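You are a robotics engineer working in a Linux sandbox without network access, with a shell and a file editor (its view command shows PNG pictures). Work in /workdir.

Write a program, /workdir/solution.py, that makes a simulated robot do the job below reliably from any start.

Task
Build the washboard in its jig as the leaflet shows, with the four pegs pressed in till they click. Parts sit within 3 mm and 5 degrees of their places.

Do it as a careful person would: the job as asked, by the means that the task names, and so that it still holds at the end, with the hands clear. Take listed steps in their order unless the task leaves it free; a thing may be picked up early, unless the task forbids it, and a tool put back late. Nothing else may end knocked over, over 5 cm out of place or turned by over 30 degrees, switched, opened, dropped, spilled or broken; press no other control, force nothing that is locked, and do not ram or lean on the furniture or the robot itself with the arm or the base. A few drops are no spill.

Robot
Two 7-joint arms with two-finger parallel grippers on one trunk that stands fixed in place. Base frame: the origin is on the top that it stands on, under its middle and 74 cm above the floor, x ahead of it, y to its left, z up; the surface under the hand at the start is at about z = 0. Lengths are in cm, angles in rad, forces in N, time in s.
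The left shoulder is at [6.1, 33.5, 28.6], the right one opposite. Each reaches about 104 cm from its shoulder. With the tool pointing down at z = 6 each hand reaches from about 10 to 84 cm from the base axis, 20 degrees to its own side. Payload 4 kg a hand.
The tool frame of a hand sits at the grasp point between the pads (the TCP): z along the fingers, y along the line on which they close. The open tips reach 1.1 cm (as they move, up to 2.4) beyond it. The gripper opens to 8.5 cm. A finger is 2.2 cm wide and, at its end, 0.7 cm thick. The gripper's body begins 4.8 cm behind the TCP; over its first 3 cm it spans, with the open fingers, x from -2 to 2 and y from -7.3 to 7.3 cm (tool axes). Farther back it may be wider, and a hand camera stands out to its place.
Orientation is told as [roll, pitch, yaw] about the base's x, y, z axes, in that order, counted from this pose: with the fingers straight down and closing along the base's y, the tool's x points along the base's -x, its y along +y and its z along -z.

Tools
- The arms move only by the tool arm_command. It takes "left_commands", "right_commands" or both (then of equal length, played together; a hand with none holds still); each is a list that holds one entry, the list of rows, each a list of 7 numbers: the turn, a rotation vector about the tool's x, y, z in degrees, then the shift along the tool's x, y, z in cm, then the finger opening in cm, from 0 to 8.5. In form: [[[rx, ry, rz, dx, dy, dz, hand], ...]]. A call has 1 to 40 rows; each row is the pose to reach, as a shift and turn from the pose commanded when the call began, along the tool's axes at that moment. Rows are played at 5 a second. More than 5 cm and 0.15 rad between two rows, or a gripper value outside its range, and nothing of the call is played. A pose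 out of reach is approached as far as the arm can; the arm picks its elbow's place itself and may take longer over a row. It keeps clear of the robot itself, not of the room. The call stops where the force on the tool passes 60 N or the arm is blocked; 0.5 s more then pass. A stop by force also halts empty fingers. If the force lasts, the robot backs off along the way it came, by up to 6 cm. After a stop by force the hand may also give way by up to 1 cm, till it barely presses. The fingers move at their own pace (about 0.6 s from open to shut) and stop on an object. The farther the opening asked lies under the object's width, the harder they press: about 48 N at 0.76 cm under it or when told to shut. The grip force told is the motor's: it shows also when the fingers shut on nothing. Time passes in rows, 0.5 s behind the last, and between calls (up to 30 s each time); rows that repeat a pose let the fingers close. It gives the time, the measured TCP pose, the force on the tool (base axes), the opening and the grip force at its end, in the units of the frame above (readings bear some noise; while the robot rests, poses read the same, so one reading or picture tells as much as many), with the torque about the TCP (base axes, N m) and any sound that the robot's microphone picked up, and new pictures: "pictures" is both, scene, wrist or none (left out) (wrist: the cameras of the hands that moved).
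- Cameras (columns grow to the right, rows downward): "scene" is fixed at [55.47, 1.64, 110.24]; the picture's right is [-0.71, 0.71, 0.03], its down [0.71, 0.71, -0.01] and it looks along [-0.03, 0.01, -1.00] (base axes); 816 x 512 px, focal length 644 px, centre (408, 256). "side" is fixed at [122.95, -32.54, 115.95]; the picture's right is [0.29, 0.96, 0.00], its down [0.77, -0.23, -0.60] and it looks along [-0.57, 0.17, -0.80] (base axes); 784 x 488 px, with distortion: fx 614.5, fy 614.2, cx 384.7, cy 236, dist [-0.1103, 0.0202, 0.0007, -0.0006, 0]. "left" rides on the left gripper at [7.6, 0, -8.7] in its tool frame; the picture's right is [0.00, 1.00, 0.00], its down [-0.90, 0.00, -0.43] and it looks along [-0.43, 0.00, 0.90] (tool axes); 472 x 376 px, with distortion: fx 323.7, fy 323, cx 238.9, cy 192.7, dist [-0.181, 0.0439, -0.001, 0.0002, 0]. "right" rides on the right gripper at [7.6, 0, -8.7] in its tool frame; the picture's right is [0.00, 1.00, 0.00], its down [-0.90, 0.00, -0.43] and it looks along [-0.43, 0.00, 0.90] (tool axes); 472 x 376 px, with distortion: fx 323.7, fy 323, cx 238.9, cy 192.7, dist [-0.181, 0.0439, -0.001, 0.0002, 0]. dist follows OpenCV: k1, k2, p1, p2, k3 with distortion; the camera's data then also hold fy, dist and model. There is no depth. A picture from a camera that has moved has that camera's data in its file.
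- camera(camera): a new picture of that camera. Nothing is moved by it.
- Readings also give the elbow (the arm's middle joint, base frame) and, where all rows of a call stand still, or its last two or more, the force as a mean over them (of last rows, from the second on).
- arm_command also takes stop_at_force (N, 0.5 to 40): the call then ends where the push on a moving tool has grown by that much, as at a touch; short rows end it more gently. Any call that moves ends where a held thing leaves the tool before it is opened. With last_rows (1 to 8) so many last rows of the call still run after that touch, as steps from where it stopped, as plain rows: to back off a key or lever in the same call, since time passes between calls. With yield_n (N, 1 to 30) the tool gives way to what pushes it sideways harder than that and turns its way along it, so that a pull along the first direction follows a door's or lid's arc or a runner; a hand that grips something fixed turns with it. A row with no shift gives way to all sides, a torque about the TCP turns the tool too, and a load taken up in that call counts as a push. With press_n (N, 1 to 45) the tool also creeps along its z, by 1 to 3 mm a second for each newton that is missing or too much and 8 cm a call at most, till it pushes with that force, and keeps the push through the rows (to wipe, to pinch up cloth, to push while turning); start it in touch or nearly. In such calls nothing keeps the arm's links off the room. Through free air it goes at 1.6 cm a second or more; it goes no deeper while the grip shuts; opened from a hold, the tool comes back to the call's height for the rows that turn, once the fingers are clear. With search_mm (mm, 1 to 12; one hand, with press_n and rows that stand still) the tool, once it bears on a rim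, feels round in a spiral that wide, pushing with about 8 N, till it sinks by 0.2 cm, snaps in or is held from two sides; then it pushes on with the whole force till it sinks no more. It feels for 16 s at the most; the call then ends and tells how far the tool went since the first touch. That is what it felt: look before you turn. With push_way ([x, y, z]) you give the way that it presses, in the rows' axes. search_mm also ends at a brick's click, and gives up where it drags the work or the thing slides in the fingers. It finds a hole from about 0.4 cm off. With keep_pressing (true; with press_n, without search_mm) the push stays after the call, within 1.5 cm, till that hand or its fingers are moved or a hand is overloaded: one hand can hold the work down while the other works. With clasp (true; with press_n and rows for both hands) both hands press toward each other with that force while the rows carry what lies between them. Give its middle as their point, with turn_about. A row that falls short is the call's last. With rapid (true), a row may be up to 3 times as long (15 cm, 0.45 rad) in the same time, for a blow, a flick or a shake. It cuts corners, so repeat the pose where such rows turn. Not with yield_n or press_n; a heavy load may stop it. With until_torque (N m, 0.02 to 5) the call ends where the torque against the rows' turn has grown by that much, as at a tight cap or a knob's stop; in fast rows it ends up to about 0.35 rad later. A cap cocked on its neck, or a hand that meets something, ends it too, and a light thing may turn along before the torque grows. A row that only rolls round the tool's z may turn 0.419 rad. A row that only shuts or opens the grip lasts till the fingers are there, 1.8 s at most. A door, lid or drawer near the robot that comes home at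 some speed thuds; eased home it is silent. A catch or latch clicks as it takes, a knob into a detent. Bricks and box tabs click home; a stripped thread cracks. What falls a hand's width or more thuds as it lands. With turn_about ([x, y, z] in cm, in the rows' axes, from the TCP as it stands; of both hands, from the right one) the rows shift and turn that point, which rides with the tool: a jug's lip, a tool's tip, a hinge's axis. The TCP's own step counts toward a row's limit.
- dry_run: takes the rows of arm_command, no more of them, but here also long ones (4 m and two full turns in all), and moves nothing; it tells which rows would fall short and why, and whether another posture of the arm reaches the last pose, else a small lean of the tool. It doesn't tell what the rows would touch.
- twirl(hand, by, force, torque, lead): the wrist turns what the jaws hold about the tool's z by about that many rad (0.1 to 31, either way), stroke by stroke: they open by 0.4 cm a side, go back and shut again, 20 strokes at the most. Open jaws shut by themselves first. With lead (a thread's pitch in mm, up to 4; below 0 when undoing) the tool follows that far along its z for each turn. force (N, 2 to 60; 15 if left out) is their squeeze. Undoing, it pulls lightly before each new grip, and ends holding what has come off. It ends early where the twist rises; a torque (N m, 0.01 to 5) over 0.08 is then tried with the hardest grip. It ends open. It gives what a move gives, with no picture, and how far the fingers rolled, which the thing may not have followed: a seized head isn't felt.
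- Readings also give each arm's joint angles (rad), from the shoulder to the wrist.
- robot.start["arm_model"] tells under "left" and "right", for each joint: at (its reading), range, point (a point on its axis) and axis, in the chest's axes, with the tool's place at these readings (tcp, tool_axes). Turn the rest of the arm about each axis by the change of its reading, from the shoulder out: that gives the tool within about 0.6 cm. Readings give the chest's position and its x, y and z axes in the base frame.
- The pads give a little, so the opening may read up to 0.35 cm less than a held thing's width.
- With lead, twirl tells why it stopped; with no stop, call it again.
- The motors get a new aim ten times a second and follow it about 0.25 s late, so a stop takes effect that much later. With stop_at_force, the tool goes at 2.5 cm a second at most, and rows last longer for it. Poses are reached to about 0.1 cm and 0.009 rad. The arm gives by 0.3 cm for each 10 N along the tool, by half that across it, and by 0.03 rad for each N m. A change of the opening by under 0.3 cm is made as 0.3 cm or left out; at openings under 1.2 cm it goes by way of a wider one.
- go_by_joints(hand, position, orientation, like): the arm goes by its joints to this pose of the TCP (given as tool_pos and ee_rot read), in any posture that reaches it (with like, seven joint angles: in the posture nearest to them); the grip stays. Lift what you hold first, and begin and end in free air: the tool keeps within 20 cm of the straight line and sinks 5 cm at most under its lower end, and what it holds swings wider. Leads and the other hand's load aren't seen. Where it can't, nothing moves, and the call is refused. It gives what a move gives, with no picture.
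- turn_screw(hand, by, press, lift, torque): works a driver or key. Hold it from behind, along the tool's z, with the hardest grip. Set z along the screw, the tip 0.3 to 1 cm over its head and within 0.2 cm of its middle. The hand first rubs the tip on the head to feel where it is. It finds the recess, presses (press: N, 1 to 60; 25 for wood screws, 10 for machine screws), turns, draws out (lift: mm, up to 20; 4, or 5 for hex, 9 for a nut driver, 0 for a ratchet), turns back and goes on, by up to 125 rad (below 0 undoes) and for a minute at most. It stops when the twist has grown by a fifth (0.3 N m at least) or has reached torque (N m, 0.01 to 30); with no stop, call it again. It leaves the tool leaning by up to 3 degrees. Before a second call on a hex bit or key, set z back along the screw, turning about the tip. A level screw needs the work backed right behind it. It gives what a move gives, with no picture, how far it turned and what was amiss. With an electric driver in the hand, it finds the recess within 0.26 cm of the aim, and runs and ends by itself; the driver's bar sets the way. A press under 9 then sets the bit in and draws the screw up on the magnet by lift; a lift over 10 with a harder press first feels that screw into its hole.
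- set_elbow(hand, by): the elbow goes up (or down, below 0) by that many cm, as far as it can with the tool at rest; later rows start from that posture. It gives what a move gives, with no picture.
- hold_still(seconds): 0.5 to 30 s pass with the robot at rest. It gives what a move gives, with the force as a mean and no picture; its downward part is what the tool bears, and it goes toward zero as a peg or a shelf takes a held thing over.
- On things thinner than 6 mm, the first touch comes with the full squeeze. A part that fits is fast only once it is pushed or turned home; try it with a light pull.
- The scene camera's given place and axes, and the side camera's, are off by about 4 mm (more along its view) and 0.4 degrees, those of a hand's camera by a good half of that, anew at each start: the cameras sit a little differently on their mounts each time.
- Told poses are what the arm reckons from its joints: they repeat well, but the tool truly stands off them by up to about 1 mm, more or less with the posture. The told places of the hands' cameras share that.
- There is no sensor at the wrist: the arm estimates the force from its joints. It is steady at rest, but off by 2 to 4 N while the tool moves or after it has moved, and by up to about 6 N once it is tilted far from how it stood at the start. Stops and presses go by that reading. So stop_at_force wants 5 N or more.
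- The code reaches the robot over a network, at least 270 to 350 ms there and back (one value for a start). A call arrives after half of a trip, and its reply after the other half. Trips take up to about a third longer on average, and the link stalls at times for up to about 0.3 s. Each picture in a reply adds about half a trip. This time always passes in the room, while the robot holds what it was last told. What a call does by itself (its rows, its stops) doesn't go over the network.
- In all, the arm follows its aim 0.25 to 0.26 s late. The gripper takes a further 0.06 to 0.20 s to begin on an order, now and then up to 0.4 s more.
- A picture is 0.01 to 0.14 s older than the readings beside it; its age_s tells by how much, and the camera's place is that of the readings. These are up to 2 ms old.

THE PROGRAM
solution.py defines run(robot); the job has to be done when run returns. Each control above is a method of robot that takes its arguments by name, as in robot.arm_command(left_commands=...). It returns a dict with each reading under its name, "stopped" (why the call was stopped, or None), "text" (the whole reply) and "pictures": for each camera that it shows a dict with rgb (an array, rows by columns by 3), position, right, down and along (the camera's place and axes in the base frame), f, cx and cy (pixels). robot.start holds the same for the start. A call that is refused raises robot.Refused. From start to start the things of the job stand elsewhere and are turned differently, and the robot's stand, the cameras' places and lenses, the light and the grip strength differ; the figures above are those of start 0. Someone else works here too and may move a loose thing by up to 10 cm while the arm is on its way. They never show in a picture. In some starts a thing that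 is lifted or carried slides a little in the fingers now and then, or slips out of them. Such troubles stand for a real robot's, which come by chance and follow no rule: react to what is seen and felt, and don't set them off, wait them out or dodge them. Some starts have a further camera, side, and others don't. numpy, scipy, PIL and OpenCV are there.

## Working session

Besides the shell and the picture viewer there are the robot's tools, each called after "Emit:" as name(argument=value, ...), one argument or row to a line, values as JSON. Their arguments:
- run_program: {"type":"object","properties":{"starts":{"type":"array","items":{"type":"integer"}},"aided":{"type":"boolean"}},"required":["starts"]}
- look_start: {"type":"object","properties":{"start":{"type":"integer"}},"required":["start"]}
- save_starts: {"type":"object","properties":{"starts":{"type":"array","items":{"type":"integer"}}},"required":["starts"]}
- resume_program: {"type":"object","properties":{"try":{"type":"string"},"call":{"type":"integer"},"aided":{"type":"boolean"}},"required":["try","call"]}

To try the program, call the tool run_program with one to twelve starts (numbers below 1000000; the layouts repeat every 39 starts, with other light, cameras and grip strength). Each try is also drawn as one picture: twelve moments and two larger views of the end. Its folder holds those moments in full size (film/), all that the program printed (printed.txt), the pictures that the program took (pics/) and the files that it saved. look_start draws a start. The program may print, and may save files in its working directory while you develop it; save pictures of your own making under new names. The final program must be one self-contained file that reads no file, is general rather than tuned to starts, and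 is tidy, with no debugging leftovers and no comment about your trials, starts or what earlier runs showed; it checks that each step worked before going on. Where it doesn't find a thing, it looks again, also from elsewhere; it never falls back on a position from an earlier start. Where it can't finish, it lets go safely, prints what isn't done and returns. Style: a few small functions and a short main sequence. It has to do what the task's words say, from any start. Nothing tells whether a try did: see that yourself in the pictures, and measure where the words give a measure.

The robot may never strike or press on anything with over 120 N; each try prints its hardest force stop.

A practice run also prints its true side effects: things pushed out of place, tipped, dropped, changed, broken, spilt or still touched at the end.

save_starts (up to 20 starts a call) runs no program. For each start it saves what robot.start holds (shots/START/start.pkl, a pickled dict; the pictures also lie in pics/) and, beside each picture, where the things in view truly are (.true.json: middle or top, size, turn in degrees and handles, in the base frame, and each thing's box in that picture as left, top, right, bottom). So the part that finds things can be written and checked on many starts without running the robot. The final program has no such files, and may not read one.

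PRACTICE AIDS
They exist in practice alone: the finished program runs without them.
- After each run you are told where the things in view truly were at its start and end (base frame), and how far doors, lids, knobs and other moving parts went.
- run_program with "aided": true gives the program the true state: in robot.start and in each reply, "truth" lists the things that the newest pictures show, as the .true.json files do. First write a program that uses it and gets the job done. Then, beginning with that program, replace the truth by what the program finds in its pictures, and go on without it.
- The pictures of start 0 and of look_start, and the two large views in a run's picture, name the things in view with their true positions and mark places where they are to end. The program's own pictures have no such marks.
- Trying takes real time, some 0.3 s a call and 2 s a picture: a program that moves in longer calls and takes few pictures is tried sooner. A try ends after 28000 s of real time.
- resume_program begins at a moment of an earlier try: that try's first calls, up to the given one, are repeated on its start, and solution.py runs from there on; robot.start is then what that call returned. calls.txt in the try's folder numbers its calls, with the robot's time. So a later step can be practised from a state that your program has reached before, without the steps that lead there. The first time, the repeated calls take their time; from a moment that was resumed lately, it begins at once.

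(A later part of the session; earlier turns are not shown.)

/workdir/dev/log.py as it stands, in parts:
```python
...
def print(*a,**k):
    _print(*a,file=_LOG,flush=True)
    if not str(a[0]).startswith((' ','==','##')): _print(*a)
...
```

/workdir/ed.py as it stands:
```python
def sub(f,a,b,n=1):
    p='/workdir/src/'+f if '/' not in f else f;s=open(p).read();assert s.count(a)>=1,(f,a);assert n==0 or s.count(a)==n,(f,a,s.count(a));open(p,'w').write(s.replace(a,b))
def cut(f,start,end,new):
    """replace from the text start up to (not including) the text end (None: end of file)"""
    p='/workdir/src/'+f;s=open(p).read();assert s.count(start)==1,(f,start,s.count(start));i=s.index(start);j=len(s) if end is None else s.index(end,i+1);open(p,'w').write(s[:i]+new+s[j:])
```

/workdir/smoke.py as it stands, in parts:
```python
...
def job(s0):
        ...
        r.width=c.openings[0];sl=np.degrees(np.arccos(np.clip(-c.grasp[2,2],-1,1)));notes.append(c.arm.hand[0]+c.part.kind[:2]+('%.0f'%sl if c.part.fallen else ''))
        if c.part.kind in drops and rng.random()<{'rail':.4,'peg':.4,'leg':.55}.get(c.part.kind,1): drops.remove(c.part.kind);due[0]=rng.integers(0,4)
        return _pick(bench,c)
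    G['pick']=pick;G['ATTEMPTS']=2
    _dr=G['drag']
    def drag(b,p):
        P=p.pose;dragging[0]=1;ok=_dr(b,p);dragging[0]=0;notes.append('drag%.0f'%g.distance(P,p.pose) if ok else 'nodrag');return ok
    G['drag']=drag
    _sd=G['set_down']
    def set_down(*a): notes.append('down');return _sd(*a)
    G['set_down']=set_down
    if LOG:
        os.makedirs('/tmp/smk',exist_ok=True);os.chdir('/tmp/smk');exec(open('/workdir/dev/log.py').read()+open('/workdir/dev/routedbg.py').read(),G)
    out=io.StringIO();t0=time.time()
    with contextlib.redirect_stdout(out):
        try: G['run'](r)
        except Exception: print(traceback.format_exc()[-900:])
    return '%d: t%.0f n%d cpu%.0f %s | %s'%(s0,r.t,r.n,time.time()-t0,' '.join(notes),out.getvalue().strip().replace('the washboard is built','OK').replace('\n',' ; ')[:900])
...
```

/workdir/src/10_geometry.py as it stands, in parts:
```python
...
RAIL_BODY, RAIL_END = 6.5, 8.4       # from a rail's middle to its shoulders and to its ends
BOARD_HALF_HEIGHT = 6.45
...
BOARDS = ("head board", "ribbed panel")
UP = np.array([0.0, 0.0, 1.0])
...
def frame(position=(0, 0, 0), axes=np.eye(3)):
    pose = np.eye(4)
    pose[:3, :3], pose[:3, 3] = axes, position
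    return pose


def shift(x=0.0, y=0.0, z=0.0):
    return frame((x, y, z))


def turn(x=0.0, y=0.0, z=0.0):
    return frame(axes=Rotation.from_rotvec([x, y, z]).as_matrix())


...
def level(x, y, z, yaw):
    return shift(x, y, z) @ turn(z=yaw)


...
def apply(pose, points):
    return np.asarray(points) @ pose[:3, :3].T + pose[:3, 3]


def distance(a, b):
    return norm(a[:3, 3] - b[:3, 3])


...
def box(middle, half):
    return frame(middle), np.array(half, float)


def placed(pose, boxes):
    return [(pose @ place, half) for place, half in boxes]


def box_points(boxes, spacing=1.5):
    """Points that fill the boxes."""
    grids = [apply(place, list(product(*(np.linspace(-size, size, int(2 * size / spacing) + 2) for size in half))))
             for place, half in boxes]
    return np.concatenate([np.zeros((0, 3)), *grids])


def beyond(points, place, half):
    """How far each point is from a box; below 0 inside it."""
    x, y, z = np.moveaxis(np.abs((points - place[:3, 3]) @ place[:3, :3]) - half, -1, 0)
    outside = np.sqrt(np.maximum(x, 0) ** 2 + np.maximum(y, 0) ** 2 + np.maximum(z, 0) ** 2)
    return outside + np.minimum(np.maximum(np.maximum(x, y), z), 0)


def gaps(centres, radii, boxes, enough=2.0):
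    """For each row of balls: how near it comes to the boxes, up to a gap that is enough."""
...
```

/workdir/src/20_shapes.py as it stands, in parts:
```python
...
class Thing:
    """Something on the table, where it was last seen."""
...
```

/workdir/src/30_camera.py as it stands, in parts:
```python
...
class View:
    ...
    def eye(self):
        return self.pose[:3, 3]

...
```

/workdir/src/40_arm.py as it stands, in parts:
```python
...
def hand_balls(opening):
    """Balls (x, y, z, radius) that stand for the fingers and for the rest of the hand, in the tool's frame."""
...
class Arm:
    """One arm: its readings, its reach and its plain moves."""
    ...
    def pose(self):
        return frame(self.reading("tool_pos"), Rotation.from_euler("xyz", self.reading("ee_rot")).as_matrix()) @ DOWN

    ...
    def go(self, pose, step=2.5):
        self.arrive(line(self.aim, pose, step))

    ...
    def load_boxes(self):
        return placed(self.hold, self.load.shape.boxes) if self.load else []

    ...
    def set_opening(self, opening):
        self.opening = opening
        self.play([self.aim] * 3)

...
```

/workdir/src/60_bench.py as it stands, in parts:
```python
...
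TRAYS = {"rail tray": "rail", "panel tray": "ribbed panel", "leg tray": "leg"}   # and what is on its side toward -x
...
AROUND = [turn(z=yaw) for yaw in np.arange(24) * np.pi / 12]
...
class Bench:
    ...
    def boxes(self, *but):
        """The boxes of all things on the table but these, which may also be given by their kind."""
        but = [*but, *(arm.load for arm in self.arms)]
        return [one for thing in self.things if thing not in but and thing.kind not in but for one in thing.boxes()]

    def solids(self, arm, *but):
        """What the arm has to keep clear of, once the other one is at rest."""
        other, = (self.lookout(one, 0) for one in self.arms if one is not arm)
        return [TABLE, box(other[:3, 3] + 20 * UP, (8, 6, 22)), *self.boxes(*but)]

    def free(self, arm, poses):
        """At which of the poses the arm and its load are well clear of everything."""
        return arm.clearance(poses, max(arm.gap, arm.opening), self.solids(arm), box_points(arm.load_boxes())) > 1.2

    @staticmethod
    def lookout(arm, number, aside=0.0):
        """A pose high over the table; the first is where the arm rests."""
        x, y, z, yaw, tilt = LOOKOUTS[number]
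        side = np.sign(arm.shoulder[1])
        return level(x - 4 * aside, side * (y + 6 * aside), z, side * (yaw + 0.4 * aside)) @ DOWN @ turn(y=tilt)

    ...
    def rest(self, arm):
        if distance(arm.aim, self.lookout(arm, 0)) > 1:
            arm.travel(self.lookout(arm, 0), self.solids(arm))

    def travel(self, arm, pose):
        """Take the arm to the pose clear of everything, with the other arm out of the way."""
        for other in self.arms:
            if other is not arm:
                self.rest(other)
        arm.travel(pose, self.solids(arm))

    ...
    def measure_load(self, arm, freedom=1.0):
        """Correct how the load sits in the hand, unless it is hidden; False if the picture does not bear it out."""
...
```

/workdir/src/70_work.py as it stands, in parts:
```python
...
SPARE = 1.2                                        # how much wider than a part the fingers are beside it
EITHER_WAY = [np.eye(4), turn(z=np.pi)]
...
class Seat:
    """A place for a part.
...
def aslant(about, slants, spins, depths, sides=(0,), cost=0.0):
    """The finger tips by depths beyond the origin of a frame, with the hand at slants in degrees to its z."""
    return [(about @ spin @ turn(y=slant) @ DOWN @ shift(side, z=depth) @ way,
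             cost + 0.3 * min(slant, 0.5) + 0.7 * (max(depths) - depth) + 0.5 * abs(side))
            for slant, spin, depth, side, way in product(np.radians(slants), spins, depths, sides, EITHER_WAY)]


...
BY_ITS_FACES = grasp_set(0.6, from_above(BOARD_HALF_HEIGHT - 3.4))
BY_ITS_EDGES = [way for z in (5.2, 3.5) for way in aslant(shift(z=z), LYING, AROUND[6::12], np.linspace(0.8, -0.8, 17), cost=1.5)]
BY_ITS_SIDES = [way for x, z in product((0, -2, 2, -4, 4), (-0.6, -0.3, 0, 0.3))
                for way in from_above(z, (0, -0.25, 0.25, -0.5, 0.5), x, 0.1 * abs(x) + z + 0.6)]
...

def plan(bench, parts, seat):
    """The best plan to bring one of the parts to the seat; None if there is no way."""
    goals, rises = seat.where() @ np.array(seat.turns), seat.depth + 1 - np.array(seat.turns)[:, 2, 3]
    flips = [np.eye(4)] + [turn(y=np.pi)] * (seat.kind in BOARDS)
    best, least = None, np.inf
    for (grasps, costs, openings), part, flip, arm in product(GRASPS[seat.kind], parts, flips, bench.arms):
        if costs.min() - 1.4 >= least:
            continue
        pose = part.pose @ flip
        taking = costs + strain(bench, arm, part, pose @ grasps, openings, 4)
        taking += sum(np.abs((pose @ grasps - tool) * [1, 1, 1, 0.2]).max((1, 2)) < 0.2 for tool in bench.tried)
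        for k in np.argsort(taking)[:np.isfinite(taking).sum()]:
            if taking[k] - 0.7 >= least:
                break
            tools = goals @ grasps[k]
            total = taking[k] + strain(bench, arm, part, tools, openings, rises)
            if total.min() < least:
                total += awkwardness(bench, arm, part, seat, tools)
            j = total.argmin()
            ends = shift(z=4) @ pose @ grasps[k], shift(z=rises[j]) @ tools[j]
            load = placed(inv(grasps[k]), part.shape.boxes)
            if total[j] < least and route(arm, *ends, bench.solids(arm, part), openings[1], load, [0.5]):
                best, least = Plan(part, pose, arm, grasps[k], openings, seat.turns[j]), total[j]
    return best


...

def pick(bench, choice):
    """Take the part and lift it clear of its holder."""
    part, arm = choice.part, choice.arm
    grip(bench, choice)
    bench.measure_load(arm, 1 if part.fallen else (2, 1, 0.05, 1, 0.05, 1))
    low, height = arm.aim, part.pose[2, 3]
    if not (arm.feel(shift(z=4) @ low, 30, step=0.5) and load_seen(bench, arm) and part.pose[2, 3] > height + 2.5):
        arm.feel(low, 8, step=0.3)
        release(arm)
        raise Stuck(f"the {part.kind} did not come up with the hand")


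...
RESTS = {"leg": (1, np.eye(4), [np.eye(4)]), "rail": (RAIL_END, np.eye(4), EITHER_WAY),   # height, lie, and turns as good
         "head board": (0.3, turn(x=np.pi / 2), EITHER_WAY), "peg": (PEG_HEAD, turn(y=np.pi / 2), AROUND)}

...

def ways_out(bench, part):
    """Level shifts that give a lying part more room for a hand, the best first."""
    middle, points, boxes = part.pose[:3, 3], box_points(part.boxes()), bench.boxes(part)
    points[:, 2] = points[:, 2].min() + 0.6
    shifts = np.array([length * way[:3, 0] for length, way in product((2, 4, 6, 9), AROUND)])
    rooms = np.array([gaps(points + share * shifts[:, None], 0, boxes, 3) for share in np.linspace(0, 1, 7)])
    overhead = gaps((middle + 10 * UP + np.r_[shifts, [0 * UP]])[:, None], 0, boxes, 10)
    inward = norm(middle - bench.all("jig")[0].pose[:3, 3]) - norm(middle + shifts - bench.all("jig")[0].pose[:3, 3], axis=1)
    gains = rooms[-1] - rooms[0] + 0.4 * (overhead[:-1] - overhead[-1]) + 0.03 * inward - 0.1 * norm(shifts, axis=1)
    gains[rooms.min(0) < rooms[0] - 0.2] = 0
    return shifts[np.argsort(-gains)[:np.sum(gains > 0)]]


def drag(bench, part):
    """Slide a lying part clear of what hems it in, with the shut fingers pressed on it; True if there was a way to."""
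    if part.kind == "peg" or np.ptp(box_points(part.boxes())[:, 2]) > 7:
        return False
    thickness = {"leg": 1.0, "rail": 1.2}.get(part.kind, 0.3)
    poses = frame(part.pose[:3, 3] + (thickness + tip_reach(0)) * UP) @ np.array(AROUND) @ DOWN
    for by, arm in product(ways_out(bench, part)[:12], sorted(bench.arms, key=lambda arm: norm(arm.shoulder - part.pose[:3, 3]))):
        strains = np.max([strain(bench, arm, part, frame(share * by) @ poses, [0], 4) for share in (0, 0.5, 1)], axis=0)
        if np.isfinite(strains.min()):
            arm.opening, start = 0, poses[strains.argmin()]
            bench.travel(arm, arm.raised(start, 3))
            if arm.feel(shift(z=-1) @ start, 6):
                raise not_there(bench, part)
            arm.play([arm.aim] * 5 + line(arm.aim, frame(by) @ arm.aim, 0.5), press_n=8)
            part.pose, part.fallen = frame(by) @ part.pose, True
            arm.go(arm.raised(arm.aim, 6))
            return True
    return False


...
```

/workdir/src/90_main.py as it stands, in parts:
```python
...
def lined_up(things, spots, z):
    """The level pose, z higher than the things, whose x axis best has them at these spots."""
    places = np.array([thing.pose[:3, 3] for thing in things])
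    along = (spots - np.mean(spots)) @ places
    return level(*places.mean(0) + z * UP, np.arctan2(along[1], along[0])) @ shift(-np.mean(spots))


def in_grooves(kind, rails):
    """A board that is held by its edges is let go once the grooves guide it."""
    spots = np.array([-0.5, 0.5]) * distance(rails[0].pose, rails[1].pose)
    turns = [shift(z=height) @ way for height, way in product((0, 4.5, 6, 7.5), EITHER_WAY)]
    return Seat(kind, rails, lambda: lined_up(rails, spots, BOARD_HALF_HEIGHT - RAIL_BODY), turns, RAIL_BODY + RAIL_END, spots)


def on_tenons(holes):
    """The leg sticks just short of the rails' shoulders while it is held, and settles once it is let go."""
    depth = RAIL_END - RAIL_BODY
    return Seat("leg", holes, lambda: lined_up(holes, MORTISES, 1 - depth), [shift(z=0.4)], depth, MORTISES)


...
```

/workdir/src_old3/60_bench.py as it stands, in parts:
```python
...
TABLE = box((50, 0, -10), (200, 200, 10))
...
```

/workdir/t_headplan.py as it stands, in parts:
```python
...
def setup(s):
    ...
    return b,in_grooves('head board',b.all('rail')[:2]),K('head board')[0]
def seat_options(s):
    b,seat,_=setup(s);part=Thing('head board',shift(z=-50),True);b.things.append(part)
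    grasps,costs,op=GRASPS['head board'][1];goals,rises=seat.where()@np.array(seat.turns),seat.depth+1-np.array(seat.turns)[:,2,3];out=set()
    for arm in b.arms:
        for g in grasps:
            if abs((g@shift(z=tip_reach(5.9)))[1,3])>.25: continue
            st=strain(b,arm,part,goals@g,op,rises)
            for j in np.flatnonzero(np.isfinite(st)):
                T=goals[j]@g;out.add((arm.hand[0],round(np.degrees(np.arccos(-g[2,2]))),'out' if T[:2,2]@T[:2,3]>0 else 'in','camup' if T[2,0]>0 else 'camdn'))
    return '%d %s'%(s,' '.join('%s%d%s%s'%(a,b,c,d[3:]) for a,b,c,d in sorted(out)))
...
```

```bash
cd /workdir; export OMP_NUM_THREADS=1; python3 - <<'E'
from ed import *
cut('60_bench.py','    def solids(','    def free(','''    def solids(self, arm, *but):
        """What the arm has to keep clear of; the other one is at rest by then, unless it holds something."""
        other, = (one for one in self.arms if one is not arm)
        if not other.load:
            return [TABLE, box(self.lookout(other, 0)[:3, 3] + 20 * UP, (8, 6, 22)), *self.boxes(*but)]
        hand = [box(ball[:3], [0.9 * ball[3]] * 3) for ball in hand_balls(other.gap)[1]]
        return [TABLE, *placed(other.pose, [*hand, *other.load_boxes()]), *self.boxes(*but)]

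''')
sub('60_bench.py','''            if other is not arm:
                self.rest(other)''','''            if other is not arm and not other.load:
                self.rest(other)''')
cut('70_work.py','BY_ITS_EDGES = ','BY_ITS_SIDES','''BY_ITS_EDGES = [way for z in (0, -2, -4) for way in aslant(shift(z=z), (60, 75, 90, 105), [AROUND[6]], np.linspace(0.5, -0.5, 11), cost=1 - 0.05 * z)]
''')
sub('70_work.py','def plan(bench, parts, seat):','def plan(bench, parts, seat, arms=None):')
sub('70_work.py','''    flips = [np.eye(4)] + [turn(y=np.pi)] * (seat.kind in BOARDS)
''','''    flips = [np.eye(4)] + [turn(*np.pi * axis) for axis in np.eye(3) if seat.kind in BOARDS and parts[0].fallen]
''')
sub('70_work.py','parts, flips, bench.arms):','parts, flips, arms or bench.arms):')
sub('70_work.py','''         "head board": (0.3, turn(x=np.pi / 2), EITHER_WAY), "peg"''','''         "peg"''')
sub('70_work.py','''def ways_out(''','''def hand_over(bench, part, seat):
    """Have one hand take a lying board and hold it out upright to the other; gives the other's plan, if there is a way."""
    lying = part.pose
    for (z, x), (giver, taker) in product(product((20, 25, 30), (58, 50)), (bench.arms, bench.arms[::-1])):
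        place = level(x, 0, z, np.pi * (giver.shoulder[1] < 0))
        giving = plan(bench, [part], Seat(part.kind, [], place.copy, [turn(z=yaw) for yaw in (0, -0.4, 0.4)], 1), [giver])
        part.pose = place @ giving.way if giving else lying
        taking = giving and plan(bench, [part], seat, [taker])
        part.pose = lying
        if taking:
            pick(bench, giving)
            bench.travel(giver, place @ giving.way @ inv(giver.hold))
            bench.measure_load(giver)
            grip(bench, taking._replace(pose=part.pose @ inv(place @ giving.way) @ taking.pose))
            giver.load, part.source = None, giving.pose
            giver.set_opening(giver.width + SPARE)
            giver.go(giver.aim @ shift(z=-8))
            return taking
    return None


def ways_out(''')
sub('70_work.py','''                pick(bench, choice)
                return choice
            if tries == 3''','''                pick(bench, choice)
                return choice
            choice = part.kind in BOARDS and hand_over(bench, part, seat)
            if choice:
                return choice
            if tries == 3''')
sub('70_work.py','product((2, 4, 6, 9), AROUND)','product((2, 4, 6, 9, 12), AROUND)')
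sub('70_work.py','frame(by) @ arm.aim, 0.5), press_n=8)','frame(by) @ arm.aim, 0.65), press_n=8)')
cut('90_main.py','def in_grooves(','def on_tenons(','''def in_grooves(kind, rails):
    spots = np.array([-0.5, 0.5]) * distance(rails[0].pose, rails[1].pose)
    height = BOARD_HALF_HEIGHT - RAIL_BODY
    return Seat(kind, rails, lambda: lined_up(rails, spots, height), EITHER_WAY, RAIL_BODY + RAIL_END, spots)


''')
sub('/workdir/smoke.py',"    _sd=G['set_down']\n","""    _gr=G['grip']
    def grip(b,c):
        r.width=c.openings[0]
        if any(a.load for a in b.arms): notes.append('H%s%.0f'%(c.arm.hand[0],c.pose[2,3]))
        return _gr(b,c)
    G['grip']=grip
    _sd=G['set_down']
""")
E
cat >> t_headplan.py <<'E'
E
python3 - <<'E'
s=open('/workdir/t_headplan.py').read()
s=s[:s.index('def seat_options')]+'''
class Done(Exception): pass
def job(n):
    import offline
    s=n%39;rng=np.random.default_rng(n);b,seat,home=setup(s);part=Thing('head board',home.pose,True);b.things.append(part)
    while 1:
        k=rng.uniform(0,.7);xy=(1-k)*home.pose[:2,3]+k*seat.where()[:2,3]+rng.normal(0,6,2);ok=False
        for z in (0,.8):
            p=level(*xy,z+.3,rng.uniform(0,6.3))@turn(x=np.pi/2);pts=apply(p,box_points(part.shape.boxes,.7))
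            if (z==0 or any(beyond(np.r_[xy,z-.05],*t.boxes()[0])<0 for t in b.things if t.kind in TRAYS)) and gaps(pts[None],0,b.boxes(part))[0]>.15: ok=True;break
        if ok and np.hypot(*xy)<78: break
    part.pose=p;out=[];t0=time.time()
    def pick(bench,c): out.append('%s%.0f'%(c.arm.hand[0],np.degrees(np.arccos(-c.grasp[2,2]))));raise Done
    offline.pick=pick;offline.Arm.play=lambda *a,**k:False;offline.Arm.go=lambda *a,**k:None;b.travel=lambda *a:None;offline.Arm.feel=lambda *a,**k:False
    try:
        for tries in range(6):
            hand_over(b,part,seat);P=part.pose
            if not drag(b,part): break
            out.append('d%.0f'%distance(P,part.pose))
        out.append('FAIL(%.0f,%.0f)'%tuple(part.pose[:2,3]))
    except Done: pass
    return '%d(%.0f,%.0f,%.1f) %s'%(n,*p[:3,3],' '.join(out))
if __name__=='__main__':
    with Pool(2) as P: print('; '.join(P.imap(job,[int(a) for a in sys.argv[1:]] or range(39))))
'''
open('/workdir/t_headplan.py','w').write(s)
E
time python3 t_headplan.py
```

```text
0(39,13,1.1) l75; 1(68,25,0.3) l90; 2(56,1,1.1) l90; 3(51,15,1.1) l90; 4(58,3,1.1) l90; 5(35,35,0.3) l60; 6(60,-2,1.1) d2 l90; 7(56,9,1.1) l90; 8(36,-10,0.3) d4 l90; 9(30,18,1.1) l60; 10(47,28,1.1) l75; 11(60,34,0.3) l75; 12(65,26,0.3) l90; 13(59,0,1.1) l90; 14(28,15,1.1) l75; 15(54,23,1.1) l90; 16(53,22,1.1) l90; 17(37,27,0.3) FAIL(37,27); 18(61,29,0.3) l90; 19(51,37,1.1) l75; 20(57,7,1.1) l90; 21(59,13,1.1) l90; 22(63,28,0.3) l90; 23(59,36,0.3) l90; 24(52,12,0.3) l75; 25(29,30,0.3) l60; 26(55,22,1.1) l90; 27(36,12,0.3) l90; 28(60,9,1.1) l90; 29(47,7,1.1) l75; 30(32,19,0.3) l75; 31(28,17,1.1) l60; 32(53,7,1.1) l75; 33(59,1,1.1) d4 l90; 34(16,37,0.3) r75; 35(28,15,1.1) l60; 36(57,6,1.1) l90; 37(64,28,0.3) l90; 38(65,25,0.3) l90
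real	0m12.319s
user	0m22.432s
sys	0m0.359s
```

```bash
cd /workdir && ls && wc -l src/* && cat build.sh
```

```text
__pycache__
ba1.py
build.sh
ckpt.py
dev
ed.py
kin.py
lg.sh
lib0.py
mont.py
offline.py
padfit.py
pics
resume.sh
runs
shots
showfit.py
smoke.py
solution.py
src
src_old1
src_old2
src_old3
start0
t_board.py
t_built.py
t_chg.py
t_ck.py
t_cue.py
t_fall.py
t_fallviews.py
t_find.py
t_guess.py
t_headplan.py
t_inhand.py
t_leaf.py
t_pads.py
t_peg.py
t_peg2.py
t_peg3.py
t_peg4.py
t_peg5.py
t_pegcol.py
t_pegplan.py
t_pegshape.py
t_pegtint.py
t_pegviews.py
t_probe.py
t_scan.py
t_sits.py
t_spots.py
t_stock.py
t_survey.py
t_vis.py
tr.py
v
vis0.py
  145 src/10_geometry.py
  194 src/20_shapes.py
  182 src/30_camera.py
  231 src/40_arm.py
  205 src/50_find.py
  242 src/60_bench.py
  422 src/70_work.py
   41 src/80_pegs.py
  133 src/90_main.py
 1795 total
#!/bin/bash
cd /workdir; cat src/[0-9]*.py "$@" > solution.py; python3 -m py_compile solution.py && wc -l solution.py
```

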